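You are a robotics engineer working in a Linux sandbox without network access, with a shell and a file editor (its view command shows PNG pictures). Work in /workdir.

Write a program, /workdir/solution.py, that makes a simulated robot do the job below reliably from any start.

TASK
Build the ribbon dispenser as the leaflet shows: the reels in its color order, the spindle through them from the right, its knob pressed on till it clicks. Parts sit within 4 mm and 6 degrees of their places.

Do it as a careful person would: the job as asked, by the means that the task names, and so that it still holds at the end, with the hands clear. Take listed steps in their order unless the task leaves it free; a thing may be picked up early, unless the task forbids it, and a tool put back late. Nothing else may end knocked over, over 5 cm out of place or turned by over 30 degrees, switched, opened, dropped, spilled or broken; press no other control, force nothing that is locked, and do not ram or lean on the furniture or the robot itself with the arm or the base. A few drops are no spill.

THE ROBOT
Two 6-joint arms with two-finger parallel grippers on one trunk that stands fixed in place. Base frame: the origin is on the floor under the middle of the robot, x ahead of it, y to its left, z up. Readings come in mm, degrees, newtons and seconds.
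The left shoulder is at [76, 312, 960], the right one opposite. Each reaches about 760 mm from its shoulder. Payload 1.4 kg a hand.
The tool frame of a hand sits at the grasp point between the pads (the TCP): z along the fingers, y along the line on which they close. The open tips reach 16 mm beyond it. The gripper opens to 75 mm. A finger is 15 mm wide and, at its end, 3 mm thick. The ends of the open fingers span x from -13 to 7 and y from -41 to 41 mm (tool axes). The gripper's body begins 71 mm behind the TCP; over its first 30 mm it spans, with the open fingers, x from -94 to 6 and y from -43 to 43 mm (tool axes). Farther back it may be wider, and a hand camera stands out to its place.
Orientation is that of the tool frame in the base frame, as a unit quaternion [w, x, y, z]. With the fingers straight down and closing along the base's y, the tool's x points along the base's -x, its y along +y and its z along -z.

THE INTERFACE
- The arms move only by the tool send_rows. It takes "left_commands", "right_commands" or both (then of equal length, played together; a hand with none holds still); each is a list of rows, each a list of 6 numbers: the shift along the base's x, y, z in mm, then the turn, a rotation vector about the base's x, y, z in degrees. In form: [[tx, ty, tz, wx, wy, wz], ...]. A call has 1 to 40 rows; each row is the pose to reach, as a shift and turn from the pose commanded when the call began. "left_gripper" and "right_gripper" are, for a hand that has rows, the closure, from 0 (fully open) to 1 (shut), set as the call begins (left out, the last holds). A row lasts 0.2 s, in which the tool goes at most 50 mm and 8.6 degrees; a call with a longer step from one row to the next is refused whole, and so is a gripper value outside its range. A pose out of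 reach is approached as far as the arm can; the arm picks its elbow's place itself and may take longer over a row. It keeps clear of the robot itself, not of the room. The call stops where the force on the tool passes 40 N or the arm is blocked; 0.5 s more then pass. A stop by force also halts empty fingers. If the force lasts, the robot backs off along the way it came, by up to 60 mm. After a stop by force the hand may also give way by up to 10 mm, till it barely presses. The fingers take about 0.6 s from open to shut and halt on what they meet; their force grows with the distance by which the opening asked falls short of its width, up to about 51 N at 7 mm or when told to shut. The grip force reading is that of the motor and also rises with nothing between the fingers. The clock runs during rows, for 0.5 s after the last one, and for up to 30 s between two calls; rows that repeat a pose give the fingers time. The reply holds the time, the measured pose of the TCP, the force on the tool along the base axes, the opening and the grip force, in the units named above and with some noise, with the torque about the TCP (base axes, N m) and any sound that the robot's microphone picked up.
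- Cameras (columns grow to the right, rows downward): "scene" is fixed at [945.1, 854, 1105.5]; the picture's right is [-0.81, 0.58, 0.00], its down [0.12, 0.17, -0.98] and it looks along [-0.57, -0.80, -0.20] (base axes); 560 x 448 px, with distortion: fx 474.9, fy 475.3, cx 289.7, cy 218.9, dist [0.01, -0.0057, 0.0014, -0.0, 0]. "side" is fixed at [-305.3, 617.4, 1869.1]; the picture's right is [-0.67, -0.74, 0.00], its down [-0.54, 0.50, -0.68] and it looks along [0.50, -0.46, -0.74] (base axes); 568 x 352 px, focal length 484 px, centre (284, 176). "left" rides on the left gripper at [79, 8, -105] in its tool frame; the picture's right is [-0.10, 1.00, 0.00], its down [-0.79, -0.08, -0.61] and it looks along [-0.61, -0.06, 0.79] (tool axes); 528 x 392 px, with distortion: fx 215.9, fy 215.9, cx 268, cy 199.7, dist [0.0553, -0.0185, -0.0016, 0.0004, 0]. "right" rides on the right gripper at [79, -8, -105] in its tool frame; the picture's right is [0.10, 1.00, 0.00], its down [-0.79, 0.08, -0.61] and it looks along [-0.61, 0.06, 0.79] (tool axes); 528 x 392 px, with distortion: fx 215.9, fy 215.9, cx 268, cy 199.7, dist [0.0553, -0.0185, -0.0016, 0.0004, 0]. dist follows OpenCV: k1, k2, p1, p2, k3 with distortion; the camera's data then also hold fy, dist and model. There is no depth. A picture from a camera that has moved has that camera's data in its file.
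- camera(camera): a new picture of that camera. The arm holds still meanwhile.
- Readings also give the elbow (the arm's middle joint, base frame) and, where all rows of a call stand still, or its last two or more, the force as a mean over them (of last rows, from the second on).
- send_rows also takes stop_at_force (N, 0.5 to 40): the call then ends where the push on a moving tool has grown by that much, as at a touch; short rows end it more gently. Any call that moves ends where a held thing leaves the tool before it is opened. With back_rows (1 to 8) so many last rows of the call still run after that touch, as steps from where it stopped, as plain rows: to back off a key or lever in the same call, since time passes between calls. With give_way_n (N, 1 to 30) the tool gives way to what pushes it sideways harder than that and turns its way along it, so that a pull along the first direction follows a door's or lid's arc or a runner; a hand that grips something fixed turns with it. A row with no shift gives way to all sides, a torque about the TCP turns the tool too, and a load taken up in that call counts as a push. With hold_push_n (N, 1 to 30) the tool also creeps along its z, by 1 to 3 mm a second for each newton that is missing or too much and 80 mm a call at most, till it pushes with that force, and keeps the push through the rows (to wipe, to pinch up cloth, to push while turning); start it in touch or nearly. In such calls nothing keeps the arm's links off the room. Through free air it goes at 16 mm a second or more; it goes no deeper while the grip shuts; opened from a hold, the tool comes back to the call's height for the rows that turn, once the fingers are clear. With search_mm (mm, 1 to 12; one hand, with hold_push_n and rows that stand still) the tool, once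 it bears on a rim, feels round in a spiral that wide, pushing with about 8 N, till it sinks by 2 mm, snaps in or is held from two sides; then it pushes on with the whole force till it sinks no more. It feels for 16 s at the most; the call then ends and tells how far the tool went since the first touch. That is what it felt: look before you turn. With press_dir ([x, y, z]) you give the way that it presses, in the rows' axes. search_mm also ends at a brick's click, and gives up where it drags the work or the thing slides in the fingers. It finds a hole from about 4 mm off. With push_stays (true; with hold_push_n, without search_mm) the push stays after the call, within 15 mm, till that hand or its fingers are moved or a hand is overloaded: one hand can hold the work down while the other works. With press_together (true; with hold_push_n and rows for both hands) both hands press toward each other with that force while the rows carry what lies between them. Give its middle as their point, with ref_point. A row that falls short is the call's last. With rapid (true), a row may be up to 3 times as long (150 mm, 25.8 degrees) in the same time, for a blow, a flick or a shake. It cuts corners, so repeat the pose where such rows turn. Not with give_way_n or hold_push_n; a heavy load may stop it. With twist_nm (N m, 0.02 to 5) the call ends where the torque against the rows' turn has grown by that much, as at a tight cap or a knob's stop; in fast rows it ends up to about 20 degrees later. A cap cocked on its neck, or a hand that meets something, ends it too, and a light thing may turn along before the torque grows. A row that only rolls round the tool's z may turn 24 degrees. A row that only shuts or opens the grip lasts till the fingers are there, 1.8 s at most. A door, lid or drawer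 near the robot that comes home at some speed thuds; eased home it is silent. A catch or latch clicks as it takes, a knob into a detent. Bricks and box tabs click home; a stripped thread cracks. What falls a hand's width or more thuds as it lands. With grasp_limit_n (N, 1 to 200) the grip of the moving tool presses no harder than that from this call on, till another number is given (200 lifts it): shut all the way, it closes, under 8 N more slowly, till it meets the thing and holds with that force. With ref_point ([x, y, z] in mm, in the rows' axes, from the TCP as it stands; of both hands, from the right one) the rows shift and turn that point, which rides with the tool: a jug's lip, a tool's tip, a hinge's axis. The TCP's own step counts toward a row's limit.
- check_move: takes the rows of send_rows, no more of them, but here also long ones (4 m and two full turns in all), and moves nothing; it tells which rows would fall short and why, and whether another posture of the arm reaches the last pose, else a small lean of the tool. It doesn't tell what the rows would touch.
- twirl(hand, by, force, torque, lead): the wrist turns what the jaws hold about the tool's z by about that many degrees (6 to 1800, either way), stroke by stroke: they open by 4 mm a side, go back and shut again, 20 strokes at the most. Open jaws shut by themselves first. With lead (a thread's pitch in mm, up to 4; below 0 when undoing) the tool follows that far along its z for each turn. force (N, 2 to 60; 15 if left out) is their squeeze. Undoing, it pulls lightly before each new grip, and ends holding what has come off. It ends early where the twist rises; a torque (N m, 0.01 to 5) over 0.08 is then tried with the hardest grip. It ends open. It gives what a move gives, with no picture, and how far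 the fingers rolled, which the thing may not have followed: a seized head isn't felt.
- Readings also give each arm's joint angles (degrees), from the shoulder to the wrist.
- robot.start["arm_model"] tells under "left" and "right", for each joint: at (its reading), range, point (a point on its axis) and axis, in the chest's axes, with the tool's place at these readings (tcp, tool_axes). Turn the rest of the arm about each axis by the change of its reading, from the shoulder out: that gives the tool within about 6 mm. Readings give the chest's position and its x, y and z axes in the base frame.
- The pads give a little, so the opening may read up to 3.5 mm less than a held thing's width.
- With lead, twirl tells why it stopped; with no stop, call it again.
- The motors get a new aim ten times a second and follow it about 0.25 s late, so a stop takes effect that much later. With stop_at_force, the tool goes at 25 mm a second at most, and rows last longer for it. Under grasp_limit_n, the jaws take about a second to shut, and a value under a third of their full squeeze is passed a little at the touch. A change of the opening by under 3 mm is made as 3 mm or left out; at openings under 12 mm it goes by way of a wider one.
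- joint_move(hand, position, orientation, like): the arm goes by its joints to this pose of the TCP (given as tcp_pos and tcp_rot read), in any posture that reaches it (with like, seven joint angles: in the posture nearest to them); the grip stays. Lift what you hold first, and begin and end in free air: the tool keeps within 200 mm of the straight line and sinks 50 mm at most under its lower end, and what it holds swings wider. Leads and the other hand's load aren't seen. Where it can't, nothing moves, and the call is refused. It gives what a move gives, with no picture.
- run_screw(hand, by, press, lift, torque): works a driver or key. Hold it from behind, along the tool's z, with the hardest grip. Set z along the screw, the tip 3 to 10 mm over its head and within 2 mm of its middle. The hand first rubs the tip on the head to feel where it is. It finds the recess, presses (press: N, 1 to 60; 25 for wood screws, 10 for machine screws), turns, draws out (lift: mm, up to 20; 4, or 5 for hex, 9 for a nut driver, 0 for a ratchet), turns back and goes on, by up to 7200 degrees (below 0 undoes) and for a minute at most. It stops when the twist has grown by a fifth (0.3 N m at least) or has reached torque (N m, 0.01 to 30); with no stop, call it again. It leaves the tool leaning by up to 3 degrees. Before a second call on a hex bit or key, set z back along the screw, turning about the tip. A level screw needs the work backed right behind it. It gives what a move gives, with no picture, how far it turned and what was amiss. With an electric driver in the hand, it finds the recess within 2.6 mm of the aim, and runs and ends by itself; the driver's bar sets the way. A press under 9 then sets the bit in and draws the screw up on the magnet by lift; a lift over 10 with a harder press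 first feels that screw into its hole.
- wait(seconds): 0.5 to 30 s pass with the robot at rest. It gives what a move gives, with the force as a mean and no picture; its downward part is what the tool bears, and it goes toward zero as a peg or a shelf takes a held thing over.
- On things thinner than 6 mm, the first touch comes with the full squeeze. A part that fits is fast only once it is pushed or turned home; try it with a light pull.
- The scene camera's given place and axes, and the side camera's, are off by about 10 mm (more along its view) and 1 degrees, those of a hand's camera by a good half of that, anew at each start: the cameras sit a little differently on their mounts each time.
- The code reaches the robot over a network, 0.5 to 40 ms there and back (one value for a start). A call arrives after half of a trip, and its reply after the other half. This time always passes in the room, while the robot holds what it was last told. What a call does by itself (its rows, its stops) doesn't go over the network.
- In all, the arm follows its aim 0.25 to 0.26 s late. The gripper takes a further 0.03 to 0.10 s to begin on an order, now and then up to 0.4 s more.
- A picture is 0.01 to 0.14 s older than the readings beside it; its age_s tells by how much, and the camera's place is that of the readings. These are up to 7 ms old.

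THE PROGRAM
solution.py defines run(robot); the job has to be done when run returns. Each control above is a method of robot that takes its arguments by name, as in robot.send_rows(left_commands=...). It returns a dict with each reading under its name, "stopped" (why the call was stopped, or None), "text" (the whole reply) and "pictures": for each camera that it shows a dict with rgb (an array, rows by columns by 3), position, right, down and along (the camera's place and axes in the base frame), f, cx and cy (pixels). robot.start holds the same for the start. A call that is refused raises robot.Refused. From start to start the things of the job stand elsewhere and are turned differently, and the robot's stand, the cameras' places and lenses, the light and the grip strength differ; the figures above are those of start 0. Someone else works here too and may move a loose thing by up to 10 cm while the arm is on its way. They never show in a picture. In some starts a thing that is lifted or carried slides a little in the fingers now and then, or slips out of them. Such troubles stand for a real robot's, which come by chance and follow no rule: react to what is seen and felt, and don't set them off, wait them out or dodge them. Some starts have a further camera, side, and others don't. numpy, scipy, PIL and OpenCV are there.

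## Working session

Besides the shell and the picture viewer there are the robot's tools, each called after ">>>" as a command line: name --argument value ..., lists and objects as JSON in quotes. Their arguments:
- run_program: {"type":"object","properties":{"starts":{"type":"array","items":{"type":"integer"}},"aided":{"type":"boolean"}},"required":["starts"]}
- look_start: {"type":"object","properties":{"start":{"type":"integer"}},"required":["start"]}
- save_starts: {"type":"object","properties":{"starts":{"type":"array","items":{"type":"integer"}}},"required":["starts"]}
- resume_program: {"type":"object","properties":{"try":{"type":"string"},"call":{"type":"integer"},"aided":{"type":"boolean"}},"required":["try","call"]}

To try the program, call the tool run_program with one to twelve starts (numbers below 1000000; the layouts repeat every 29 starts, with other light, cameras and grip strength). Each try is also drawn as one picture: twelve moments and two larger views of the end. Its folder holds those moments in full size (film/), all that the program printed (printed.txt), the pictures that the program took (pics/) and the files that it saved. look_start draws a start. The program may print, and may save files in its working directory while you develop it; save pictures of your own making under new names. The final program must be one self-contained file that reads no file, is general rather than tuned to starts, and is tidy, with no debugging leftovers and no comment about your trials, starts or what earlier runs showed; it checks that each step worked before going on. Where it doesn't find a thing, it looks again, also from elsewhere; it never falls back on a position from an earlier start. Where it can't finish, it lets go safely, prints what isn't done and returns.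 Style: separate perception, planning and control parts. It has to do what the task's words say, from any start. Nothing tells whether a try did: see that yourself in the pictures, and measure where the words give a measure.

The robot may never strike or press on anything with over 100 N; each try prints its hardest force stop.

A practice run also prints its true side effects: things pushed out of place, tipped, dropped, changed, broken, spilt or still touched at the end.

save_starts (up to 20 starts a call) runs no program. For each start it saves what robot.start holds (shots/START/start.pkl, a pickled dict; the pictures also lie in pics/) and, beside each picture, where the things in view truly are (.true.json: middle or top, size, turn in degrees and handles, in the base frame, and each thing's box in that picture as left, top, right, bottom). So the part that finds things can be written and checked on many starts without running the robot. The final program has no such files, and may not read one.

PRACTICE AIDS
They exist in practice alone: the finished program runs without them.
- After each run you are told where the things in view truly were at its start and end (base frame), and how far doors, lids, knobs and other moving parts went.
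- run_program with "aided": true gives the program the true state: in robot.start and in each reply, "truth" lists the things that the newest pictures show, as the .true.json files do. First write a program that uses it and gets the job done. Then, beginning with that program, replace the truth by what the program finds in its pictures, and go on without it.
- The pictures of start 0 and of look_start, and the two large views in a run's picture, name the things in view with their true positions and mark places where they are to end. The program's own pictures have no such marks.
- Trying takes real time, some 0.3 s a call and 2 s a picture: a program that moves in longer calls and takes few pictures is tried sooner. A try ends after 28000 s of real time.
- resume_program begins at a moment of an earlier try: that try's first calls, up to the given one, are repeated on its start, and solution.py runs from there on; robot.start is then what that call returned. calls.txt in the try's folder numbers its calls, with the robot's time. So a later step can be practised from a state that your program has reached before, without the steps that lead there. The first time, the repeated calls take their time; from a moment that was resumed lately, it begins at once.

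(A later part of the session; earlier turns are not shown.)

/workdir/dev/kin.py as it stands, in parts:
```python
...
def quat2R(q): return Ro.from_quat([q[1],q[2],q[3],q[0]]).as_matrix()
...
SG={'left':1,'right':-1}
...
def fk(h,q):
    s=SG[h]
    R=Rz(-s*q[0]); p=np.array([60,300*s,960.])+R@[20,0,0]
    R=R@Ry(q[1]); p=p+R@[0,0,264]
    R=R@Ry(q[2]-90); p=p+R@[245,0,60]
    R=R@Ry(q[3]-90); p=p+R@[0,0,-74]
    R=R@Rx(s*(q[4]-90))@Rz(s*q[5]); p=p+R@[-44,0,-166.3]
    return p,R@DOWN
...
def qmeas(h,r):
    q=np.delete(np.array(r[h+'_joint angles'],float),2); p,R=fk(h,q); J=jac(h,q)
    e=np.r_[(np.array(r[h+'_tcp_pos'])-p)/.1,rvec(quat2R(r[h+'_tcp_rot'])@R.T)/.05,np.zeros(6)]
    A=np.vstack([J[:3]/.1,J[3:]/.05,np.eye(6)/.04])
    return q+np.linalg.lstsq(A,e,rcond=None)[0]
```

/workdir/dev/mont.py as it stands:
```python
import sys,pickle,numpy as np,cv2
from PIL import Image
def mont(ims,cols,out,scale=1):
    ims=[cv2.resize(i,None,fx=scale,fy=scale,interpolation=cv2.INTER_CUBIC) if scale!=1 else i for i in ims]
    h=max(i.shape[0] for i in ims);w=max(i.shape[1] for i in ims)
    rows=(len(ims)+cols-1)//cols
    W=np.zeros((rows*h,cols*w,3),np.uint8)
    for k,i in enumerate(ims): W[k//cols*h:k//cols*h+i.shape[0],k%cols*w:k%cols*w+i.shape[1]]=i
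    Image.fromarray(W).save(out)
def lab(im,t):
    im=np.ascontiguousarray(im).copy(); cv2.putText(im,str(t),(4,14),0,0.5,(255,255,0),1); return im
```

View /workdir/view/a.png

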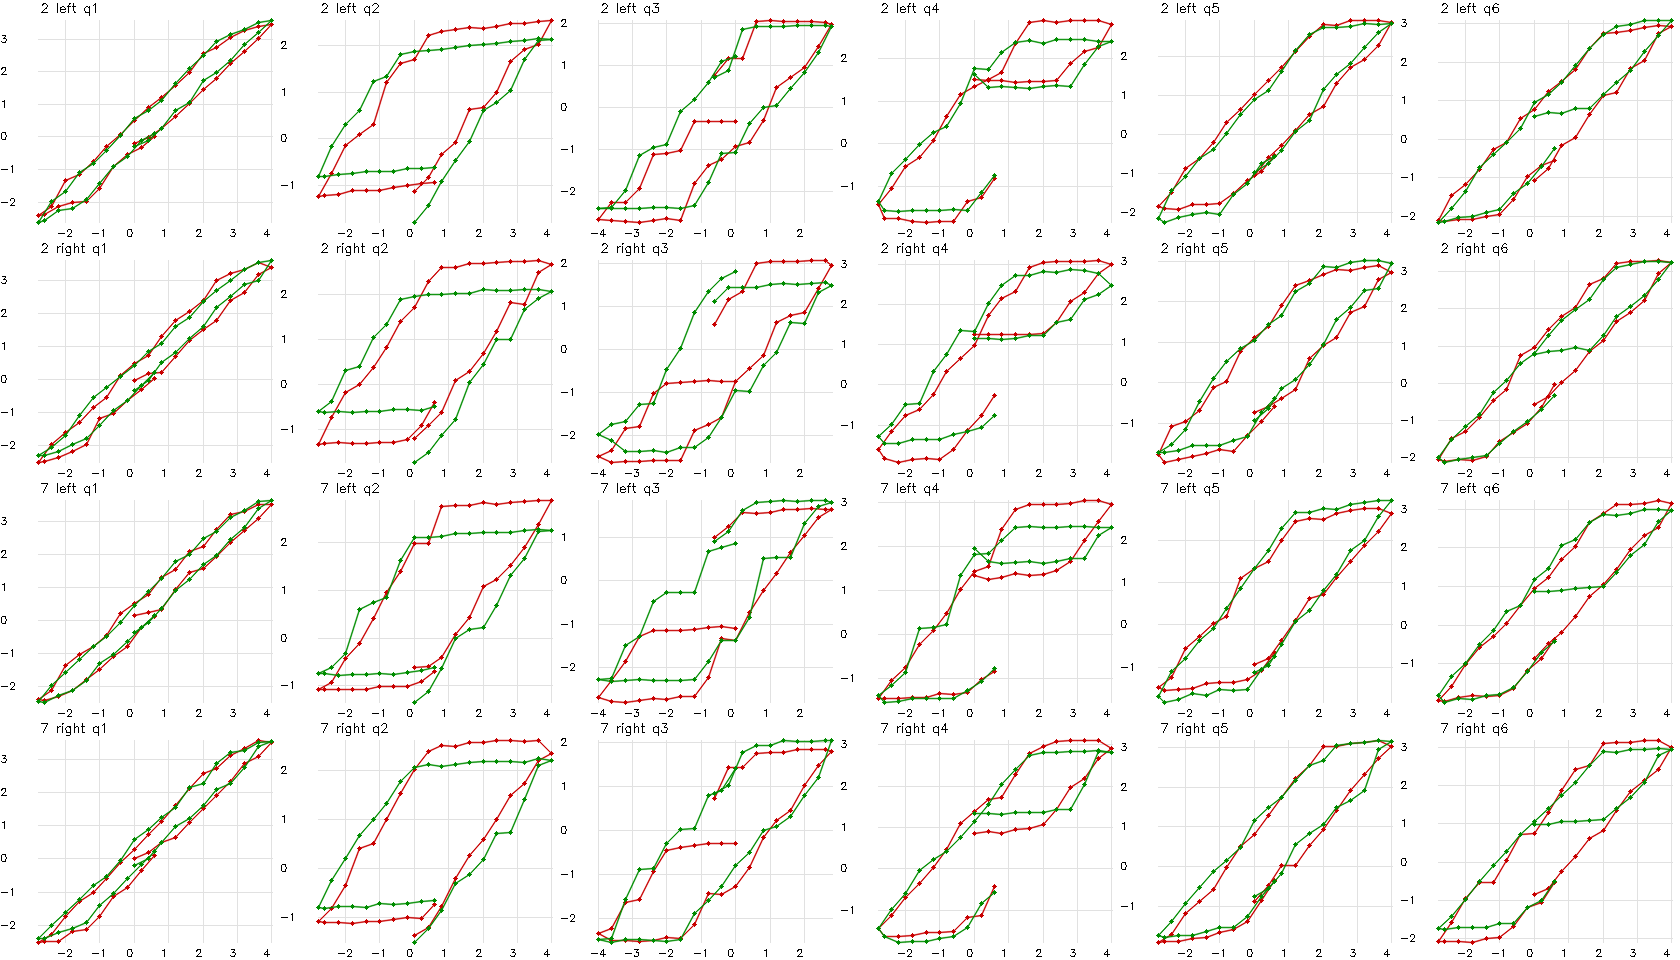

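```bash
cd /workdir; mkdir -p src; cat > src/a_geometry.py <<'E'
import numpy as np
import cv2
from scipy.ndimage import gaussian_filter, map_coordinates
from scipy.optimize import least_squares
from scipy.spatial.transform import Rotation

# ======================================================================================
# Geometry: poses are 4 x 4 matrices, lengths are in mm and angles in degrees.
# ======================================================================================

EX, EY, EZ = np.eye(3)


def unit(v):
    v = np.asarray(v, float)
    return v / np.maximum(np.linalg.norm(v, axis=-1, keepdims=True), 1e-12)


def norm(v):
    return float(np.linalg.norm(v))


def rot(vector):
    """Rotation matrix of a rotation vector."""
    return cv2.Rodrigues(np.radians(np.asarray(vector, float)))[0]


def rotvec(R):
    return np.degrees(Rotation.from_matrix(R[:3, :3]).as_rotvec())


def rot_x(a):
    c, s = np.cos(np.radians(a)), np.sin(np.radians(a))
    return np.array([[1, 0, 0], [0, c, -s], [0, s, c]])


def rot_y(a):
    c, s = np.cos(np.radians(a)), np.sin(np.radians(a))
    return np.array([[c, 0, s], [0, 1, 0], [-s, 0, c]])


def rot_z(a):
    c, s = np.cos(np.radians(a)), np.sin(np.radians(a))
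    return np.array([[c, -s, 0], [s, c, 0], [0, 0, 1]])


def pose(p=(0, 0, 0), R=None):
    T = np.eye(4)
    T[:3, 3] = p
    if R is not None:
        T[:3, :3] = R
    return T


def inverse(T):
    return pose(-T[:3, :3].T @ T[:3, 3], T[:3, :3].T)


def apply(T, points):
    return np.asarray(points, float) @ T[:3, :3].T + T[:3, 3]


def shifted(T, shift):
    return pose(T[:3, 3] + shift, T[:3, :3])


def nudged(T, step):
    """The pose shifted by step[:3] and turned about its own origin by step[3:]."""
    return pose(T[:3, 3] + step[:3], rot(step[3:]) @ T[:3, :3])


def difference(A, B):
    """The step that takes pose B to pose A."""
    return np.r_[A[:3, 3] - B[:3, 3], rotvec(A[:3, :3] @ B[:3, :3].T)]


def angle_between(a, b):
    return float(np.degrees(np.arccos(np.clip(unit(a) @ unit(b), -1, 1))))


def turn_onto(a, b):
    """The smallest rotation that takes direction a to direction b."""
    axis = np.cross(unit(a), unit(b))
    if norm(axis) < 1e-9:
        axis = np.cross(a, EX if abs(unit(a)[0]) < 0.9 else EY)
    return rot(unit(axis) * angle_between(a, b))


def frame(z, y):
    """Axes with the given z and a y as near as possible to the given one."""
    z = unit(z)
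    x = unit(np.cross(y, z))
    return np.column_stack([x, np.cross(z, x), z])


E
cat > src/b_picture.py <<'E'
# ======================================================================================
# Perception: pictures, and where their camera stands over the board
#
# The board frame has its origin in the middle of the cutting mat's face, x away from the
# robot, y to its left and z up. The mat's grid gives each picture's true pose in it.
# ======================================================================================

GRID = 20.0
GRID_HALF = np.array([140.0, 400.0])
BOLD_LINE = (2, 0)
MAT_HALF = np.array([154.0, 414.0])


class Picture:
    """An image with its lens, the pose that the robot reads for it and its pose over the board."""

    def __init__(self, data):
        self.rgb = np.asarray(data["rgb"])
        self.height, self.width = self.rgb.shape[:2]
        u, _, v = np.linalg.svd(np.array([data["right"], data["down"], data["along"]], float).T)
        self.read_pose = pose(data["position"], u @ v)
        self.K = np.array([[data["f"], 0, data["cx"]], [0, data.get("fy", data["f"]), data["cy"]], [0, 0, 1]], float)
        self.dist = np.array(data.get("dist", np.zeros(5)), float)
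        self.pose = None
        self.located = False
        self.hidden = np.zeros(self.rgb.shape[:2], bool)
        self.log = np.log(cv2.GaussianBlur(self.rgb.astype(np.float32), (0, 0), 0.6) + 6)
        smooth = np.log(cv2.GaussianBlur(self.rgb.astype(np.float32), (0, 0), 1.2) + 4)
        over_red, over_blue = smooth[..., 1] - smooth[..., 0], smooth[..., 1] - smooth[..., 2]
        self.mat = (over_red > 0.17) & (over_blue > -0.1) & (over_blue < 0.2 + 0.3 * over_red)

    def pixels(self, points):
        """Where points given in the camera's own frame fall in the image."""
        z = np.maximum(points[..., 2], 1e-3)
        x, y = points[..., 0] / z, points[..., 1] / z
        k1, k2, p1, p2, k3 = self.dist
        r = np.minimum(x * x + y * y, 3.0)
        gain = 1 + r * (k1 + r * (k2 + r * k3))
        u = x * gain + 2 * p1 * x * y + p2 * (r + 2 * x * x)
        v = y * gain + p1 * (r + 2 * y * y) + 2 * p2 * x * y
        return np.stack([self.K[0, 0] * u + self.K[0, 2], self.K[1, 1] * v + self.K[1, 2]], -1)

    def project(self, points):
        return self.pixels(apply(inverse(self.pose), points))

    def rays(self, uv):
        """Unit rays through pixels, in the camera's own frame."""
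        uv = np.asarray(uv, float)
        if uv.size == 0:
            return np.zeros((0, 3))
        flat = cv2.undistortPointsIter(uv.reshape(-1, 1, 2), self.K, self.dist, None, None, (3, 12, 1e-6))
        return unit(np.concatenate([flat.reshape(uv.shape), np.ones(uv.shape[:-1] + (1,))], -1))

    def on_plane(self, uv, z=0.0):
        d = self.rays(uv) @ self.pose[:3, :3].T
        return self.pose[:3, 3] + d * ((z - self.pose[2, 3]) / np.minimum(d[..., 2], -1e-3))[..., None]

    def inside(self, uv, margin=2):
        u, v = uv[..., 0], uv[..., 1]
        return (u >= margin) & (u <= self.width - 1 - margin) & (v >= margin) & (v <= self.height - 1 - margin)

    def lookup(self, image, uv):
        u = np.clip(np.rint(uv[..., 0]), 0, self.width - 1).astype(int)
        return image[np.clip(np.rint(uv[..., 1]), 0, self.height - 1).astype(int), u]

    def open_view(self, uv, margin=2):
        return self.inside(uv, margin) & ~self.lookup(self.hidden, uv)

    def sample(self, image, uv):
        """Bilinear samples of an image at a 2-D array of pixels."""
        uv = np.clip(uv, -1e4, 1e4).astype(np.float32)
        return cv2.remap(image, uv[..., 0], uv[..., 1], cv2.INTER_LINEAR, borderMode=cv2.BORDER_REPLICATE)


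class GridLines:
    """The points of a picture that lie on the mat's grid lines, and the camera pose that explains them."""

    def __init__(self, picture):
        self.picture = picture
        mask = cv2.erode((picture.mat & ~picture.hidden).astype(np.uint8), np.ones((5, 5), np.uint8)) > 0
        mask[:3] = mask[-3:] = mask[:, :3] = mask[:, -3:] = False
        grey = np.log(picture.rgb.astype(np.float32).mean(2) + 12)
        gx, gy, xx, yy, xy = (gaussian_filter(grey, 1.0, order=o) for o in ((0, 1), (1, 0), (0, 2), (2, 0), (1, 1)))
        bend = (xx + yy) / 2 - np.hypot((xx - yy) / 2, xy)
        across = 0.5 * np.arctan2(-2 * gaussian_filter(xy, 1.2), -gaussian_filter(xx - yy, 1.2))
        nx, ny = np.cos(across), np.sin(across)
        offset = -(gx * nx + gy * ny) / np.minimum(bend, -1e-6)
        noise = 1.48 * np.median(np.abs(xy[mask])) if mask.any() else 1.0
        keep = mask & (bend < -3 * noise) & (abs(offset * nx) <= 0.55) & (abs(offset * ny) <= 0.55)
        _, labels, stats, _ = cv2.connectedComponentsWithStats(keep.astype(np.uint8))
        keep &= stats[labels, cv2.CC_STAT_AREA] >= 4
        v, u = np.nonzero(keep)
        uv, normal = np.c_[u + (offset * nx)[keep], v + (offset * ny)[keep]], np.c_[nx[keep], ny[keep]]
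        self.strength = -bend[keep]
        self.ray = picture.rays(uv)
        self.beside = picture.rays(uv + normal)
        self.plane = unit(np.cross(self.ray, picture.rays(uv + normal[:, ::-1] * [-1, 1])))

    def _sorted(self, T, every=1):
        """Points sharp enough to use: index, the coordinate that their line fixes, and mm per pixel."""
        R = T[:3, :3]
        d, e, m = self.ray[::every] @ R.T, self.beside[::every] @ R.T, abs(self.plane[::every] @ R.T)
        axis = (m[:, 0] < m[:, 1]).astype(int)
        rows = np.arange(len(d))
        step = e[rows, axis] / np.minimum(e[:, 2], -1e-3) - d[rows, axis] / np.minimum(d[:, 2], -1e-3)
        coarse = np.maximum(abs(step) * T[2, 3], 0.05)
        use = (d[:, 2] < -0.15) & (m[rows, 1 - axis] < 0.3) & (coarse < 3.5)
        return rows[use] * every, axis[use], coarse[use]

    def refine(self, T, tolerances, every=1):
        """Pulls the pose onto the nearest lines. Gives it with the number and share of points that fit and its spread."""
        index, axis, coarse = self._sorted(T, every)
        if len(index) < 60:
            return T, 0, 0.0, np.full(6, 99.0)
        rows = np.arange(len(index))
        for tolerance in tolerances:
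            d = self.ray[index] @ T[:3, :3].T
            reach = d * (T[2, 3] / -np.minimum(d[:, 2], -0.05))[:, None]
            place = (T[:3, 3] + reach)[rows, axis]
            miss = (place - GRID * np.round(place / GRID)) / coarse
            slope = np.eye(3)[axis]
            slope[:, 2] = -d[rows, axis] / np.minimum(d[:, 2], -0.05)
            J = np.c_[slope, np.radians(np.cross(reach, slope))] / coarse[:, None]
            weight = 1 / (1 + (miss / tolerance) ** 2) ** 2
            H = J.T @ (J * weight[:, None]) + np.eye(6) * 0.01
            T = nudged(T, -np.linalg.solve(H, J.T @ (weight * miss)))
        fits = abs(miss) < 0.8
        return T, int(fits.sum()) * every, float(fits.mean()), 0.35 * np.sqrt(np.diag(np.linalg.inv(H)))

    def lock(self, T, lean):
        """Searches leans and heights round the pose for the one under which the lines come out evenly spaced."""
        index, axis, coarse = self._sorted(T)
        if len(index) < 150:
            return []
        near = np.argsort(coarse)[:max(150, int(0.6 * len(index)))]
        near = near[::max(1, len(near) // 500)]
        index, axis = index[near], axis[near]
        rows = np.arange(len(index))
        heights = T[2, 3] + np.arange(-25, 26, 1.5)
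        found = []
        for a in np.arange(-lean, lean + 0.1, 1.5):
            for b in np.arange(-lean, lean + 0.1, 1.5):
                R = rot([a, b, 0]) @ T[:3, :3]
                m = self.plane[index] @ R.T
                R = rot_z(-np.degrees(np.angle(np.sum(np.exp(4j * np.arctan2(m[:, 1], m[:, 0]))))) / 4) @ R
                d = self.ray[index] @ R.T
                waves = np.exp(2j * np.pi / GRID * heights[:, None] * (d[rows, axis] / -np.minimum(d[:, 2], -0.05)))
                sums = np.stack([waves[:, axis == k].sum(1) for k in (0, 1)], 1)
                best = np.argmax(abs(sums).sum(1))
                xy = -np.angle(sums[best]) * GRID / (2 * np.pi)
                xy += GRID * np.round((T[:2, 3] - xy) / GRID)
                found.append((abs(sums[best]).sum(), pose([*xy, heights[best]], R)))
        found.sort(key=lambda f: -f[0])
        return [f[1] for f in found[:6]]

    def count_squares(self, T, guess, spread):
        """Shifts a pose that fits the grid by whole squares, till the mat's rim and bold lines fit as well."""
        picture = self.picture
        index, axis, coarse = self._sorted(T)
        d = self.ray[index] @ T[:3, :3].T
        place = (T[:3, 3] + d * (T[2, 3] / -d[:, 2])[:, None])[:, :2]
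        picture.pose = T
        v, u = np.nonzero(cv2.erode(picture.mat.astype(np.uint8), np.ones((3, 3), np.uint8))[::3, ::3])
        green = picture.on_plane(np.c_[u, v] * 3.0)
        green = green[np.linalg.norm(green - T[:3, 3], axis=1) < 3.5 * T[2, 3], :2]
        shift = np.zeros(3)
        for k in (0, 1):
            mine = (axis == k) & (coarse < 2.2)
            line = np.round(place[mine, k] / GRID).astype(int)
            strength = np.log(self.strength[index][mine])
            strength = strength - (np.median(strength) if len(strength) else 0)
            bold = [strength[line % 5 == r].sum() / ((line % 5 == r).sum() + 30) for r in range(5)]
            steps = np.arange(-8, 9) + int(round((guess[k, 3] - T[k, 3]) / GRID))
            costs = [150 * np.mean(abs(green[:, k] + s * GRID) > MAT_HALF[k] + 2)
                     + 150 * np.mean(abs(place[:, k] + s * GRID) > GRID_HALF[k] + 3)
                     - 15 * bold[(BOLD_LINE[k] - s) % 5]
                     + 0.5 * ((T[k, 3] + s * GRID - guess[k, 3]) / spread) ** 2 for s in steps]
            shift[k] = steps[int(np.argmin(costs))] * GRID
        return shifted(T, shift)


def locate(picture, guess, spread):
    """Sets the picture's pose over the board from the grid, starting from a guess that is good to about spread mm."""
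    lines = GridLines(picture)
    tight = (1.0, 0.7, 0.6, 0.5, 0.5)
    T, count, share, sigma = lines.refine(guess, (4, 3, 2, 1.5, 1.2) + tight)
    searched = share < 0.75
    if searched:
        tries = [lines.refine(start, (2, 2, 1.5, 1.2) + tight, every=3) for start in lines.lock(guess, 4.5 if spread < 8 else 7.5)]
        if tries:
            T, count, share, sigma = lines.refine(max(tries, key=lambda t: t[2])[0], tight)
    picture.located = count >= 250 and share >= 0.7 and max(sigma[:3]) < 0.8
    if picture.located and (searched or spread > 4 or norm(T[:2, 3] - guess[:2, 3]) > 6):
        T = lines.count_squares(T, guess, spread)
    picture.pose = T if picture.located else guess
    picture.grid_fit = (count, share, sigma)
    return picture.located


E
cat > dev/lib.py <<'E'
import glob,pickle,sys,time,os
sys.path.insert(0,'/workdir/dev')
for _f in sorted(glob.glob('/workdir/src/*.py')): exec(compile(open(_f).read(),_f,'exec'))
from mont import mont,lab
from plot import plot
np.set_printoptions(precision=2,suppress=True,linewidth=170)
E
cat > dev/g2.py <<'E'
from lib import *
import kin
out={}
for s,yaw in((2,0),(7,-.8)):
    b,log,pics=pickle.load(open(f'runs/005_start{s}/log.pkl','rb'))
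    B=pose([b[0],b[1],749],rot_z(yaw))
    for h,qc,r,p in pics:
        t=time.time(); P=Picture(p); g=inverse(B)@P.read_pose
        okk=locate(P,g,20)
        if not okk or P.grid_fit[1]<.85 or len(out.get((s,h),[]))%6==0: print(s,h,okk,difference(P.pose,g),P.grid_fit[0],round(P.grid_fit[1],2),P.grid_fit[2][:3],'%.2f'%(time.time()-t))
        if okk: out.setdefault((s,h),[]).append((kin.qmeas(h,r),qc,P.read_pose,P.pose,B))
pickle.dump(out,open('dev/cal.pkl','wb'))
for k,v in out.items():
    D=np.array([difference(x[3],inverse(x[4])@x[2]) for x in v]); print(k,len(v),D.min(0),D.max(0))
E
python3 dev/g2.py
```

```text
2 left True [ 8.2  -3.08 -7.2   0.31  6.36 -0.19] 2873 0.97 [0.07 0.08 0.08] 0.15
2 left True [-0.82  0.53  0.35  0.65  6.59  0.13] 4643 0.97 [0.05 0.04 0.04] 0.14
2 left True [0.76 0.98 0.06 1.1  6.58 0.08] 3797 0.94 [0.04 0.04 0.04] 0.13
2 left True [ 8.8  -1.57  1.24  1.37  6.32 -0.01] 3969 0.94 [0.07 0.04 0.04] 0.12
2 left True [3.93 5.77 4.62 2.45 6.07 0.14] 5924 0.95 [0.04 0.03 0.04] 0.14
2 right True [-12.35   0.95   1.5    0.88  -2.98  -2.15] 5237 0.93 [0.04 0.04 0.03] 0.14
2 right True [-13.01  -1.59   3.28   1.83  -2.99  -1.12] 3428 0.92 [0.06 0.05 0.05] 0.12
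2 right True [-15.44  -2.4    2.57   0.22  -0.6   -2.24] 4169 0.96 [0.07 0.05 0.05] 0.13
2 right True [ -5.81 -10.72   5.34   1.92  -0.14  -1.92] 2901 0.94 [0.06 0.05 0.06] 0.03
2 right True [-10.67  -4.79   0.45   1.54  -1.41  -2.16] 2315 0.98 [0.09 0.08 0.06] 0.14
7 left True [  5.01  -2.87 -13.32  -0.5   -2.37   2.27] 4913 0.97 [0.05 0.04 0.03] 0.03
7 left True [ 6.66 -7.08 -8.26 -1.37 -1.35  2.21] 3625 0.97 [0.05 0.04 0.04] 0.13
7 left True [  0.8   -7.93 -10.    -1.3   -0.84   2.61] 3853 0.93 [0.06 0.05 0.05] 0.12
7 left True [  6.2   -2.76 -12.25   0.2   -1.21   2.32] 5209 0.96 [0.04 0.03 0.03] 0.13
7 left True [  2.43  -3.14 -13.77  -2.38  -1.78   1.38] 3684 0.93 [0.06 0.05 0.07] 0.14
7 right True [-6.92  2.   -4.48  0.16 -1.88 -2.12] 5290 0.97 [0.04 0.04 0.03] 0.04
7 right True [-7.93 -3.53 -3.3   0.45 -0.98 -2.48] 3601 0.98 [0.07 0.05 0.06] 0.03
7 right True [-6.85  2.49 -5.35  1.36 -1.58 -2.01] 3219 0.98 [0.06 0.06 0.04] 0.03
7 right True [-7.85  3.57 -2.95  0.36 -1.26 -2.23] 5053 0.97 [0.06 0.04 0.04] 0.03
7 right True [-5.07  2.34 -1.08  0.81 -2.19 -1.87] 3816 0.93 [0.05 0.05 0.04] 0.03
(2, 'left') 30 [-2.67 -3.57 -8.44 -0.97  4.47 -0.19] [12.23 14.3  12.82  5.    6.59  0.51]
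(2, 'right') 30 [-15.44 -10.72  -0.71  -0.62  -3.71  -2.83] [-0.68  5.84  6.51  3.06  0.11 -1.12]
(7, 'left') 30 [ -6.12 -11.6  -14.93  -2.6   -3.42   1.33] [ 8.6   1.78 -6.99  0.75  0.41  2.67]
(7, 'right') 30 [-10.   -19.49  -7.21  -0.28  -3.3   -2.62] [-3.99  3.88 -1.08  1.41 -0.53 -1.68]
```

```bash
cd /workdir; cat > dev/c1.py <<'E'
from lib import *
import kin
out=pickle.load(open('dev/cal.pkl','rb'))
def chain(h,q,dl=np.zeros((6,6))):
    s=kin.SG[h]; F=[]
    T=pose([60,300*s,960.],rot_z(-s*q[0]));F.append((T,-s*EZ))
    T=T@pose([20,0,0],rot_y(q[1]));F.append((T,EY))
    T=T@pose([0,0,264],rot_y(q[2]-90));F.append((T,EY))
    T=T@pose([245,0,60],rot_y(q[3]-90));F.append((T,EY))
    T=T@pose([0,0,-74],rot_x(s*(q[4]-90)));F.append((T,s*EX))
    T=T@pose([0,0,0],rot_z(s*q[5]));F.append((T,s*EZ))
    return T@pose([-44,0,-166.3],kin.DOWN),F
def grav(h,q):
    T,F=chain(h,q)
    masses=[(1,1.4,[0,0,132]),(2,1.0,[122,0,50]),(3,.45,[0,0,-55]),(4,.4,[0,0,-10]),(5,.7,[-5,0,-70])]
    tau=np.zeros(6)
    for j,(Tj,a) in enumerate(F):
        for k,m,c in masses:
            if k>=j: tau[j]+=np.cross(apply(F[k][0],c)-Tj[:3,3],[0,0,-9.81*m])@(Tj[:3,:3]@a)/1000
    return tau
if __name__=='__main__':
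  for (s,h),v in out.items():
    M=[inverse(chain(h,x[0])[0])@x[2] for x in v]; M0=M[0]
    D=np.array([difference(m,M0) for m in M]); M0=nudged(M0,D.mean(0))
    print(s,h,'mount',M0[:3,3],D.std(0))
    G=np.array([grav(h,x[0]) for x in v]); Q=np.array([x[0] for x in v]); E=np.array([x[1]-x[0] for x in v])
    feats={'off':np.ones_like(G),'grav':G,'sgn':np.tanh(G/.05),'back':np.clip(E/np.array([.3,1.2,1,1,.8,.8]),-1,1),'gain':(Q-Q.mean(0))/57.3,'sq':((Q-Q.mean(0))/57.3)**2}
    for use in (['off'],['off','grav'],['off','back'],['off','gain'],['off','grav','back'],['off','grav','sgn'],['off','grav','sgn','back'],['off','grav','sgn','back','gain','sq']):
        def res(p,prior=True):
            r=[]
            for i,x in enumerate(v):
                dq=sum(p[12+6*k:18+6*k]*feats[u][i] for k,u in enumerate(use))
                T=inverse(nudged(x[4],p[:6]))@chain(h,x[0]+dq)[0]@nudged(M0,p[6:12])
                r.append(difference(x[3],T))
            r=np.array(r)
            return np.r_[(r/[.5,.5,.5,.15,.15,.15]).ravel(),p[:6]/[3,3,3,.5,.5,.5],p[6:12]/[4,4,4,1,1,1],p[12:]/3] if prior else r
        f=least_squares(res,np.zeros(12+6*len(use)),max_nfev=5); r=res(f.x,False)
        print('   ',use,r.std(0))
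        if use in(['off','grav'],['off','grav','sgn','back']): print('        board',f.x[:6],'mount',f.x[6:12]);print('       ',*[f'{u} {f.x[12+6*k:18+6*k]}' for k,u in enumerate(use)])
E
python3 dev/c1.py
```

```text
2 left mount [  79.43    7.56 -104.97] [0.19 0.17 0.13 0.04 0.04 0.03]
    ['off'] [1.5  1.69 1.84 0.4  0.26 0.22]
    ['off', 'grav'] [1.34 1.71 1.42 0.41 0.23 0.22]
        board [-8.05  4.63  1.17 -0.76 -0.51  1.55] mount [ 3.47 -0.93 -0.05  0.    0.11  0.96]
        off [-1.42  2.5  -1.95  4.97 -0.2   1.31] grav [-0.   -0.11  0.19  0.63 -0.29 -0.11]
    ['off', 'back'] [1.36 1.62 1.14 0.39 0.27 0.09]
    ['off', 'gain'] [1.31 1.24 1.47 0.36 0.28 0.35]
    ['off', 'grav', 'back'] [1.2  1.6  0.94 0.38 0.25 0.11]
    ['off', 'grav', 'sgn'] [1.28 1.71 1.37 0.4  0.24 0.22]
    ['off', 'grav', 'sgn', 'back'] [1.14 1.62 0.91 0.38 0.23 0.1 ]
        board [-8.33  4.82  1.11 -0.66 -0.45  1.48] mount [ 3.19 -0.92 -0.62  0.03  0.08  0.95]
        off [-1.37  1.11 -1.23  5.01 -0.12  1.24] grav [-0.   -0.07  0.25  0.38 -0.45 -0.03] sgn [ 0.    1.11 -1.23  0.18 -0.11 -0.48] back [-0.15 -0.16  0.06  0.08 -0.2  -0.18]
    ['off', 'grav', 'sgn', 'back', 'gain', 'sq'] [0.82 0.71 0.75 0.3  0.26 0.27]
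2 right mount [  78.34   -7.88 -104.46] [0.45 1.02 0.35 0.06 0.03 0.04]
    ['off'] [0.58 0.69 0.48 0.19 0.19 0.18]
    ['off', 'grav'] [0.44 0.68 0.37 0.12 0.12 0.18]
        board [ 3.96  2.42 -3.13 -0.01  0.44  0.16] mount [ 7.44 -3.59 -5.75 -0.17 -0.54  1.8 ]
        off [ 0.24 -0.43  0.36 -1.95  0.21  0.78] grav [-0.    0.04  0.01  0.55  0.76  3.16]
    ['off', 'back'] [0.42 0.32 0.35 0.08 0.14 0.07]
    ['off', 'gain'] [0.44 0.68 0.38 0.11 0.11 0.16]
    ['off', 'grav', 'back'] [0.3  0.28 0.26 0.05 0.08 0.06]
    ['off', 'grav', 'sgn'] [0.41 0.67 0.35 0.11 0.12 0.17]
    ['off', 'grav', 'sgn', 'back'] [0.25 0.28 0.24 0.05 0.06 0.06]
        board [ 3.48  1.93 -3.44 -0.02  0.61  0.14] mount [ 7.06 -4.88 -6.41 -0.18 -0.57  1.27]
        off [ 0.19 -0.2   0.15 -1.78  0.16  1.32] grav [-0.    0.05  0.01  0.22  0.09 -0.08] sgn [-0.   -0.2   0.15  0.13  0.07  0.09] back [-0.16 -0.06 -0.03 -0.08 -0.13 -0.11]
    ['off', 'grav', 'sgn', 'back', 'gain', 'sq'] [0.27 0.29 0.19 0.05 0.06 0.06]
7 left mount [  79.54    7.63 -105.09] [0.24 0.29 0.17 0.03 0.03 0.03]
    ['off'] [0.5  0.88 0.43 0.2  0.14 0.17]
    ['off', 'grav'] [0.44 0.82 0.36 0.13 0.11 0.18]
        board [ 1.21 -1.12 -0.2  -0.14  0.59  0.11] mount [-5.55  0.46 10.99 -0.23 -0.58 -1.31]
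        off [ 0.11 -0.31  0.13 -1.06  0.03  1.4 ] grav [-0.    0.03  0.01  0.45  0.56  1.53]
    ['off', 'back'] [0.37 0.44 0.34 0.12 0.13 0.08]
    ['off', 'gain'] [0.43 0.83 0.38 0.12 0.12 0.17]
    ['off', 'grav', 'back'] [0.3  0.38 0.24 0.07 0.09 0.07]
    ['off', 'grav', 'sgn'] [0.44 0.82 0.35 0.13 0.11 0.17]
    ['off', 'grav', 'sgn', 'back'] [0.28 0.39 0.21 0.06 0.07 0.07]
        board [ 1.11 -1.07 -1.1  -0.07  0.6   0.09] mount [-5.69  0.73 10.86 -0.27 -0.6  -1.11]
        off [ 0.13 -0.2   0.03 -1.13  0.07  1.58] grav [-0.    0.05  0.03  0.19  0.14 -0.03] sgn [ 0.   -0.2   0.03  0.11  0.05  0.06] back [-0.18 -0.07 -0.03 -0.06 -0.11 -0.09]
    ['off', 'grav', 'sgn', 'back', 'gain', 'sq'] [0.27 0.38 0.19 0.06 0.07 0.07]
7 right mount [  77.96   -8.16 -104.55] [0.75 1.32 0.31 0.02 0.03 0.03]
    ['off'] [0.9  3.22 0.74 0.17 0.16 0.21]
    ['off', 'grav'] [0.8  3.21 0.48 0.12 0.12 0.19]
        board [-2.25 -0.18 -2.91  0.28  1.41 -0.23] mount [ 4.3  -1.94 -2.78 -0.03 -0.23  0.43]
        off [-0.47 -0.79  4.04 -2.05 -0.26  1.79] grav [-0.    0.09 -0.5   0.74  1.12  1.96]
    ['off', 'back'] [0.89 3.13 0.57 0.11 0.18 0.1 ]
    ['off', 'gain'] [0.85 3.19 0.55 0.12 0.11 0.15]
    ['off', 'grav', 'back'] [0.81 3.14 0.37 0.1  0.15 0.1 ]
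    ['off', 'grav', 'sgn'] [0.79 3.21 0.48 0.12 0.11 0.18]
    ['off', 'grav', 'sgn', 'back'] [0.8  3.14 0.38 0.1  0.14 0.1 ]
        board [-2.25 -0.38 -5.78  0.23  1.43 -0.19] mount [ 4.12 -1.9  -2.57 -0.03 -0.22  0.41]
        off [-0.46 -0.26  1.94 -2.55 -0.25  1.74] grav [-0.    0.08 -0.4   0.47  0.37  0.15] sgn [-0.   -0.26  1.94  0.09  0.02  0.06] back [-0.12 -0.11 -0.13  0.02 -0.14 -0.06]
    ['off', 'grav', 'sgn', 'back', 'gain', 'sq'] [0.78 3.04 0.39 0.13 0.14 0.12]
```

```bash
cd /workdir; cat > dev/c2.py <<'E'
from c1 import *
for (s,h),v in out.items():
    M=[inverse(chain(h,x[0])[0])@x[2] for x in v]; M0=M[0]
    D=np.array([difference(m,M0) for m in M]); M0=nudged(M0,np.median(D,0)); D=np.array([difference(m,M0) for m in M])
    print(s,h,'mount',M0[:3,3],M0[:3,:3].T.ravel().round(4).tolist(),[(i,D[i]) for i in range(len(v)) if abs(D[i]).max()>.7])
    Q=np.array([kin.ik(h,(x[2]@inverse(M0))[:3,3],(x[2]@inverse(M0))[:3,:3])[0] for x in v])
    G=np.array([grav(h,q) for q in Q]); E=np.array([x[1] for x in v])-Q
    feats={'off':np.ones_like(G),'grav':G,'back':np.clip(E/np.array([.3,1.2,1,1,.8,.8]),-1,1)}
    use=list(feats)
    def res(p,prior=True):
        r=[]
        for i,x in enumerate(v):
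            dq=sum(p[12+6*k:18+6*k]*feats[u][i] for k,u in enumerate(use))
            T=inverse(nudged(x[4],p[:6]))@chain(h,Q[i]+dq)[0]@nudged(M0,p[6:12])
            r.append(difference(x[3],T))
        r=np.array(r)
        return np.r_[(r/[.5,.5,.5,.15,.15,.15]).ravel(),p[:6]/[3,3,3,.5,.5,.5],p[6:12]/[4,4,4,1,1,1],p[12:]/3] if prior else r
    f=least_squares(res,np.zeros(12+6*len(use)),max_nfev=12,loss='cauchy',f_scale=2); r=res(f.x,False)
    print('   ',np.median(abs(r),0)*1.48);print('        board',f.x[:6],'mount',f.x[6:12]);print('       ',*[f'{u} {f.x[12+6*k:18+6*k]}' for k,u in enumerate(use)])
    for i in range(len(v)):
        if abs(r[i]).max()>1.2: print('     ',i,r[i],Q[i],E[i])
E
python3 dev/c2.py
```

```text
2 left mount [  79.43    7.58 -104.94] [-0.0983, 0.9952, -0.0008, -0.7866, -0.0782, -0.6125, -0.6096, -0.0596, 0.7905] []
    [0.82 1.45 0.6  0.3  0.22 0.06]
        board [-11.4    6.44   0.91  -0.4   -0.18   1.53] mount [ 2.99 -1.2  -0.44 -0.04 -0.06  0.88]
        off [-1.36  1.65 -1.75  5.48 -0.01  1.2 ] grav [-0.   -0.04  0.16  0.69 -0.7  -0.82] back [-0.18 -0.19  0.02  0.05 -0.24 -0.09]
      0 [-0.63 -2.03 -1.18 -0.4  -0.61 -0.07] [  4.1   -2.65 123.54  31.94 104.98  78.7 ] [-0.2  -1.36  0.95  0.98  0.92  1.18]
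      4 [ 0.44  1.22 -0.27  0.19 -0.14 -0.06] [ 25.03  32.1   86.03  56.02 100.73  76.96] [ 0.22 -2.09  0.7   0.73  0.83  1.14]
      5 [-0.95 -2.38  0.53 -0.35  0.24 -0.02] [  6.28  42.44  59.81  57.09 110.62  -3.58] [-0.2   1.61 -1.26  1.08  0.83 -0.79]
      7 [ 0.63 -1.78  0.28 -0.04  0.27 -0.04] [ 17.47  29.28  98.86  30.05 127.54 -48.04] [ 0.3   1.39  1.06 -1.39  0.87 -0.97]
      9 [0.35 2.49 0.46 0.39 0.34 0.04] [ 19.02  47.82  60.65  53.09  61.5  -16.76] [ 0.24  2.09 -1.76 -0.63 -0.97 -0.91]
      10 [ 1.04  3.22 -1.62  0.8  -0.27 -0.02] [41.92 55.05 43.2  61.01 90.81 -1.24] [-0.42  1.58 -0.93  1.16  0.76  0.89]
      11 [-4.65 -2.28 -1.37 -0.51  0.21  0.04] [ -8.58  53.52  43.03  73.36  64.27 -21.9 ] [ 0.33  0.06  0.11  1.23 -0.95 -0.73]
      14 [-0.25  0.08 -1.37 -0.17 -0.48 -0.05] [ 21.2   10.24 119.43   9.28 101.34 -50.12] [ 0.31 -1.74  0.81 -1.26  0.78 -0.92]
      16 [ 0.23 -1.53 -0.12 -0.33 -0.05 -0.11] [-5.88 41.82 72.   68.27 59.81 11.86] [ 0.01  0.56  0.5   1.11 -1.04 -0.79]
      19 [-0.12  1.53 -0.34  0.16 -0.02  0.08] [13.65 46.67 60.48 39.63 67.67 23.86] [ 0.22  2.04 -1.62  1.56 -0.98 -0.82]
      22 [ 1.76  0.04  0.11  0.32 -0.    0.04] [ 32.47  30.72  85.37  59.6   88.97 -56.95] [-0.3   0.89 -0.88  0.81 -0.84 -0.79]
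      23 [-1.16 -1.63 -1.08 -0.57  0.26  0.07] [ -6.35  30.07  82.71  49.96  63.13 -64.97] [ 0.28  1.64 -1.8  -0.83 -0.86 -0.61]
      24 [ 0.09  1.99 -0.27  0.21 -0.21  0.12] [19.46 27.66 87.03 47.05 81.37  9.13] [-0.01 -1.56  0.05 -0.61  0.84  1.1 ]
      26 [ 0.31  1.52 -0.49  0.12 -0.15 -0.04] [ 32.69  17.24 102.13  37.86  89.18 -62.46] [ 0.18 -1.63  0.84 -1.19 -1.12 -0.98]
      27 [ 1.41  2.09  0.09  0.5  -0.1   0.03] [ 30.38  37.67  71.43  48.58  69.04 -35.97] [-0.3   1.89 -1.8   1.37 -0.84  1.17]
      28 [ 1.52  0.84  0.45  0.55 -0.1  -0.07] [ 37.39  44.59  74.86  20.36 111.86 -65.2 ] [ 0.41  1.63  1.05 -1.74  1.1  -0.95]
2 right mount [  78.25   -8.05 -104.4 ] [0.0969, 0.9953, 0.0003, -0.7866, 0.0768, -0.6127, -0.6098, 0.0591, 0.7904] [(0, array([-0.45,  0.99, -0.83, -0.1 ,  0.  , -0.  ])), (1, array([ 0.12,  1.57,  0.37, -0.1 ,  0.  , -0.01])), (2, array([ 1.13, -0.95,  0.07,  0.05,  0.06,  0.  ])), (3, array([ 0.71, -1.12, -0.47,  0.03,  0.03,  0.01])), (4, array([ 0.09,  1.54, -0.16, -0.11,  0.01, -0.07])), (5, array([-0.18, -0.74, -0.57,  0.05, -0.01,  0.02])), (7, array([ 0.01,  1.16, -0.  , -0.06, -0.01,  0.01])), (8, array([ 0.47,  1.49, -0.1 , -0.1 ,  0.01, -0.06])), (10, array([ 0.34, -1.3 , -0.27,  0.07, -0.01,  0.  ])), (12, array([ 0.28,  1.29,  0.14, -0.05,  0.01, -0.07])), (13, array([ 1.13,  1.88,  0.04, -0.07,  0.06,  0.06])), (15, array([-0.24, -0.06, -1.  , -0.08, -0.  ,  0.07])), (16, array([ 0.25, -0.79,  0.13,  0.07, -0.  , -0.02])), (17, array([-0.19,  1.27, -0.04, -0.1 , -0.  , -0.02])), (18, array([ 0.67, -0.97,  0.55,  0.06,  0.01, -0.02])), (19, array([ 0.45, -1.04,  0.15,  0.03,  0.01,  0.  ])), (21, array([ 0.71, -1.22, -0.51,  0.06,  0.03, -0.01])), (22, array([-0.36,  1.22,  0.  , -0.1 , -0.05,  0.01])), (23, array([ 0.3 , -0.84,  0.33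,  0.08,  0.07, -0.03])), (25, array([-0.01,  1.2 ,  0.17, -0.08,  0.03, -0.04])), (27, array([-0.4 ,  0.81, -0.1 , -0.08, -0.02, -0.05])), (28, array([-0.04, -0.77,  0.29,  0.05,  0.  ,  0.02])), (29, array([ 0.11,  1.26,  0.29, -0.02, -0.01,  0.06]))]
    [0.44 0.46 0.39 0.05 0.1  0.03]
        board [ 4.28  2.79 -1.56  0.    0.6   0.2 ] mount [ 6.41 -1.99 -7.35 -0.17 -0.62  2.65]
        off [ 0.24 -0.42  0.99 -1.62  0.13 -0.07] grav [-0.    0.05 -0.15  0.49  0.36  0.54] back [-0.16 -0.01  0.01 -0.08 -0.15 -0.13]
      3 [-0.82  1.58  0.04 -0.07 -0.    0.18] [ 16.74  37.85  72.85  62.18  65.7  -78.31] [ 0.15  1.02 -0.56  0.51 -0.99 -0.4 ]
7 left mount [  79.57    7.62 -105.06] [-0.0975, 0.9952, 0.0001, -0.7868, -0.077, -0.6125, -0.6095, -0.0598, 0.7905] []
    [0.76 1.7  0.47 0.06 0.09 0.06]
        board [ 0.11 -0.17  0.39 -0.15  0.63  0.13] mount [-6.51  0.12 12.92 -0.28 -0.61 -1.5 ]
        off [ 0.1  -1.44  0.5  -0.7   0.    1.23] grav [0.   0.09 0.01 0.22 0.33 0.06] back [-0.19 -0.05 -0.01 -0.07 -0.11 -0.11]
      3 [-0.09  1.24  0.59  0.03  0.09 -0.11] [ 9.31 45.71 70.53 45.47 51.14 28.82] [-0.07  1.67 -1.75  1.31 -1.1   0.99]
      4 [-0.11  2.37  0.15 -0.04  0.02  0.  ] [  3.94  10.17 110.78  34.24  75.73 -35.06] [-0.46 -1.53  1.34 -1.36  1.22 -1.1 ]
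      7 [-0.48 -1.37 -0.49 -0.03  0.04  0.04] [ 39.38  32.29  74.02  59.77 115.21  53.09] [ 0.15  1.53 -1.48  1.22  1.08  0.93]
      8 [ 1.2   1.53 -0.15  0.02 -0.14  0.02] [ 31.11  42.21  63.59  70.39  78.54 -64.69] [-0.29  1.68 -1.78  1.29 -1.01 -1.04]
      9 [ 1.85  0.34  0.64 -0.01  0.08  0.07] [ 22.47  23.03  95.83  68.95 102.43 -60.86] [-0.33 -1.08  0.34 -0.72  1.31  1.08]
      10 [-0.73  1.59 -0.13 -0.05 -0.08  0.06] [ 38.35  39.73  76.17  30.69  95.31 -29.42] [ 0.19  1.4  -0.92 -1.59 -1.15  1.2 ]
      12 [ 0.5   2.    0.19 -0.08  0.03 -0.01] [ 25.73  51.18  45.45  67.35  83.05 -46.28] [ 0.28  1.3  -0.97  0.97  1.3  -1.23]
      16 [ 1.34  2.91 -0.07  0.03  0.01  0.07] [  5.11  36.    71.11  70.71  79.36 -58.09] [-0.09  1.37 -1.22  1.07 -1.08 -0.85]
      17 [ 0.81  1.79  0.21 -0.05 -0.05  0.1 ] [ 50.49  35.18  85.58  32.11  83.54 -72.59] [-0.22 -1.2   0.56 -0.84  0.99 -1.24]
      21 [-1.52  1.25 -0.51 -0.16 -0.18  0.06] [ 47.35  55.88  52.5   42.64 123.08 -36.42] [-0.16  1.98 -2.09 -0.91  1.04 -1.24]
      24 [-1.33 -1.25  0.62  0.07  0.08 -0.06] [ 55.63  26.55 102.88  43.42 128.53 -30.6 ] [ 0.14 -1.39  0.75 -0.91  1.24  1.22]
      25 [-0.21 -1.75 -0.38  0.07  0.1  -0.1 ] [ 30.19  21.39  94.14  50.74 106.86  67.93] [-0.14 -1.56 -1.42  1.06 -0.88  1.11]
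      26 [ 0.26  2.19 -0.2   0.11 -0.04 -0.02] [-12.08  39.77  71.9   65.33  55.64  13.01] [ 0.2   1.41 -1.59  1.62 -1.24 -1.22]
      27 [ 1.67  1.86 -0.57  0.13 -0.22 -0.09] [ 0.48 30.43 90.24 66.02 59.62 -7.17] [ 0.37 -1.98  0.9   0.79  1.1  -0.69]
7 right mount [  77.75   -8.25 -104.62] [0.0976, 0.9952, 0.0002, -0.787, 0.0773, -0.612, -0.6091, 0.0595, 0.7908] [(0, array([-0.21,  1.6 , -0.16,  0.02, -0.04,  0.03])), (3, array([-0.18,  1.15,  0.14, -0.01, -0.08, -0.01])), (5, array([-0.18,  1.19,  0.43, -0.02,  0.  ,  0.03])), (6, array([ 0.32, -1.35, -0.21,  0.02,  0.06, -0.03])), (7, array([ 1.68, -1.39,  0.61,  0.03, -0.01,  0.04])), (8, array([-0.35,  0.77,  0.67,  0.01, -0.03,  0.01])), (10, array([-0.49,  0.81, -0.01, -0.  , -0.06, -0.  ])), (11, array([ 0.03,  1.73,  0.05, -0.02, -0.04,  0.03])), (13, array([ 0.15, -1.15,  0.46,  0.05,  0.01, -0.04])), (14, array([ 0.97, -1.32, -0.49, -0.03,  0.03,  0.02])), (15, array([ 1.58, -1.75,  0.45, -0.01,  0.02,  0.  ])), (16, array([ 0.04,  2.05,  0.15, -0.04, -0.03,  0.05])), (17, array([ 0.45,  2.21, -0.07,  0.01, -0.03,  0.03])), (18, array([-0.25,  2.02, -0.15, -0.04, -0.02, -0.03])), (20, array([ 0.87, -1.09,  0.45,  0.03,  0.04, -0.06])), (23, array([ 0.07,  1.76, -0.09, -0.02,  0.  ,  0.01])), (24, array([ 0.96,  2.51,  0.25, -0.04, -0.03,  0.01])), (25, array([ 0.58, -1.36, -0.12, -0.02,  0.05,  0.03])), (26, array([-0.03, -0.73, -0.15, -0.  , -0.04, -0.02])), (27, array([ 0.18, -1.33,  0.1 ,  0.01,  0.01,  0.01])), (28, array([ 1.26, -1.6 , -0.06, -0.  ,  0.05, -0.03])), (29, array([ 2.41, -1.53,  0.01, -0.04,  0.06, -0.05]))]
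    [0.69 0.74 0.79 0.07 0.18 0.09]
        board [ 0.49  0.27 -0.09 -0.05  1.52  0.23] mount [ 1.17 -0.42 -0.14 -0.15 -0.22  1.41]
        off [-0.08 -0.89 -0.08 -0.53  0.11  0.71] grav [ 0.    0.1   0.02  0.43  0.24 -0.02] back [-0.22 -0.06 -0.01 -0.14 -0.18 -0.07]
      2 [ -1.97 -19.99  -0.02   0.1    0.17   0.16] [ 33.84  21.88 106.69  20.41  65.6   18.53] [ 0.09 -0.69 -1.91  1.55 -0.77 -0.88]
      3 [-0.18  1.63 -0.98  0.07  0.21  0.05] [ 41.33  36.53  75.61  69.95 106.77  71.4 ] [ 0.34  1.23 -0.76  0.81  0.82  1.28]
      4 [ 0.16 -2.15 -1.11  0.06 -0.07 -0.05] [  4.51  37.    76.85  51.68 109.41  -2.68] [-0.05 -0.57  1.67 -1.65  0.74 -1.09]
      6 [ 0.58 -0.46 -1.22 -0.03  0.12  0.05] [  2.34  33.3   73.86  60.19  67.51 -46.36] [ 0.3   1.33 -1.25  0.92 -1.09 -0.92]
      9 [-0.75 -1.68 -0.16  0.05  0.11  0.06] [  8.82  30.06  91.58  64.57 122.58 -14.38] [ 0.17 -1.89  1.17  0.88  1.05 -0.79]
      11 [-0.66  2.2   1.03 -0.26  0.05  0.08] [-24.48  25.93  99.78  44.49  55.12  22.78] [-0.07  1.31 -0.98 -1.24 -0.89 -0.99]
      14 [ 0.43  0.29 -1.27  0.09 -0.03  0.21] [ 20.99  38.54  70.35  75.99  88.59 -41.67] [ 0.01 -2.16 -0.69  0.57 -0.73 -0.76]
      16 [ 0.71  1.75 -0.48  0.06  0.17  0.12] [ 29.75  26.89  88.91  47.41 100.36  71.14] [-0.41 -2.14  1.21 -1.13 -0.81  0.88]
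      18 [0.22 1.44 0.43 0.01 0.16 0.06] [ 13.33  13.87 109.01  38.52  74.23  61.62] [-0.32  1.03 -1.1  -1.2  -0.99 -0.85]
      20 [-0.32 -1.81  0.1   0.02  0.1   0.05] [ 18.45  26.85 100.39  41.34 109.02 -51.14] [ 0.62 -1.93  0.93 -1.18  0.98 -1.  ]
      23 [ 1.24  1.48 -0.89  0.01  0.1   0.04] [27.   39.68 68.99 60.82 94.42 65.6 ] [-0.08 -2.13 -0.08 -1.18  0.95  0.89]
      29 [ 1.93 -0.32 -1.26  0.27 -0.09  0.1 ] [ 33.59  35.13  75.65  49.14  82.14 -77.37] [ 0.53  0.9  -0.45 -1.71 -0.92 -0.65]
```

```bash
cd /workdir; cat > dev/c3.py <<'E'
from lib import *
import kin
b,log,pics=pickle.load(open(f'runs/005_start7/log.pkl','rb'))
for h,qc,r,p in pics[::4]:
    P=Picture(p); T=pose(r[h+'_tcp_pos'],kin.quat2R(r[h+'_tcp_rot']))
    q=np.delete(r[h+'_joint angles'],2)
    print(h,(inverse(T)@P.read_pose)[:3,3],kin.fk(h,q)[0]-T[:3,3],'e',qc-q,p['age_s'])
E
python3 dev/c3.py
```

```text
left [  79.79    7.7  -105.02] [ 0.25  0.16 -0.14] e [ 0.03 -0.   -2.07  1.47  1.09 -0.79] 0.036
left [  79.46    7.34 -105.04] [-0.37  0.02 -0.38] e [-0.42 -1.57  1.32 -1.42  1.25 -1.05] 0.033
left [  79.45    6.95 -105.24] [-0.34 -0.22  0.43] e [-0.27  1.59 -1.59  1.18 -0.97 -1.02] 0.041
left [  78.97    7.19 -104.81] [ 0.28  0.33 -0.23] e [ 0.41  1.28 -0.92  0.92  1.34 -1.11] 0.024
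left [  79.59    7.37 -105.04] [ 0.31  0.14 -0.23] e [-0.07  1.27 -1.11  1.08 -1.13 -0.84] 0.032
left [  79.57    8.29 -104.94] [ 0.15 -0.07  0.1 ] e [-0.41  1.14 -1.37  1.12  1.08  0.84] 0.017
left [  79.65    7.33 -105.31] [-0.06 -0.25  0.01] e [ 0.18 -1.44  0.83 -0.89  1.27  1.32] 0.035
left [  79.51    7.6  -104.97] [ 0.14 -0.32 -0.14] e [ 0.09  1.22 -1.33 -1.13  1.08 -0.99] 0.043
right [  77.26   -8.71 -104.73] [0.06 0.1  0.14] e [ 0.02 -0.61 -2.03  1.66 -0.77 -0.94] 0.029
right [  78.06   -9.55 -104.81] [-0.08  0.11 -0.34] e [ 0.14  1.53 -1.6   1.12 -1.08 -1.08] 0.013
right [  77.22   -7.6  -104.58] [0.3  0.07 0.07] e [ 0.29 -1.55  0.81 -0.82 -0.68  0.96] 0.031
right [  78.87   -9.51 -104.99] [-0.11 -0.32 -0.43] e [-0.2  -2.12 -0.94  0.77 -0.74 -0.93] 0.027
right [  77.52   -6.48 -104.75] [-0.19 -0.19 -0.15] e [-0.19  1.29 -1.69 -0.99 -0.96 -0.73] 0.035
right [  77.28   -7.93 -104.88] [ 0.17  0.27 -0.1 ] e [ 0.11 -2.19  1.03 -0.94 -1.1   0.65] 0.022
right [  77.79   -8.92 -104.72] [-0.01 -0.23 -0.03] e [ 0.2   1.34 -1.14  0.72 -0.81 -0.94] 0.016
```

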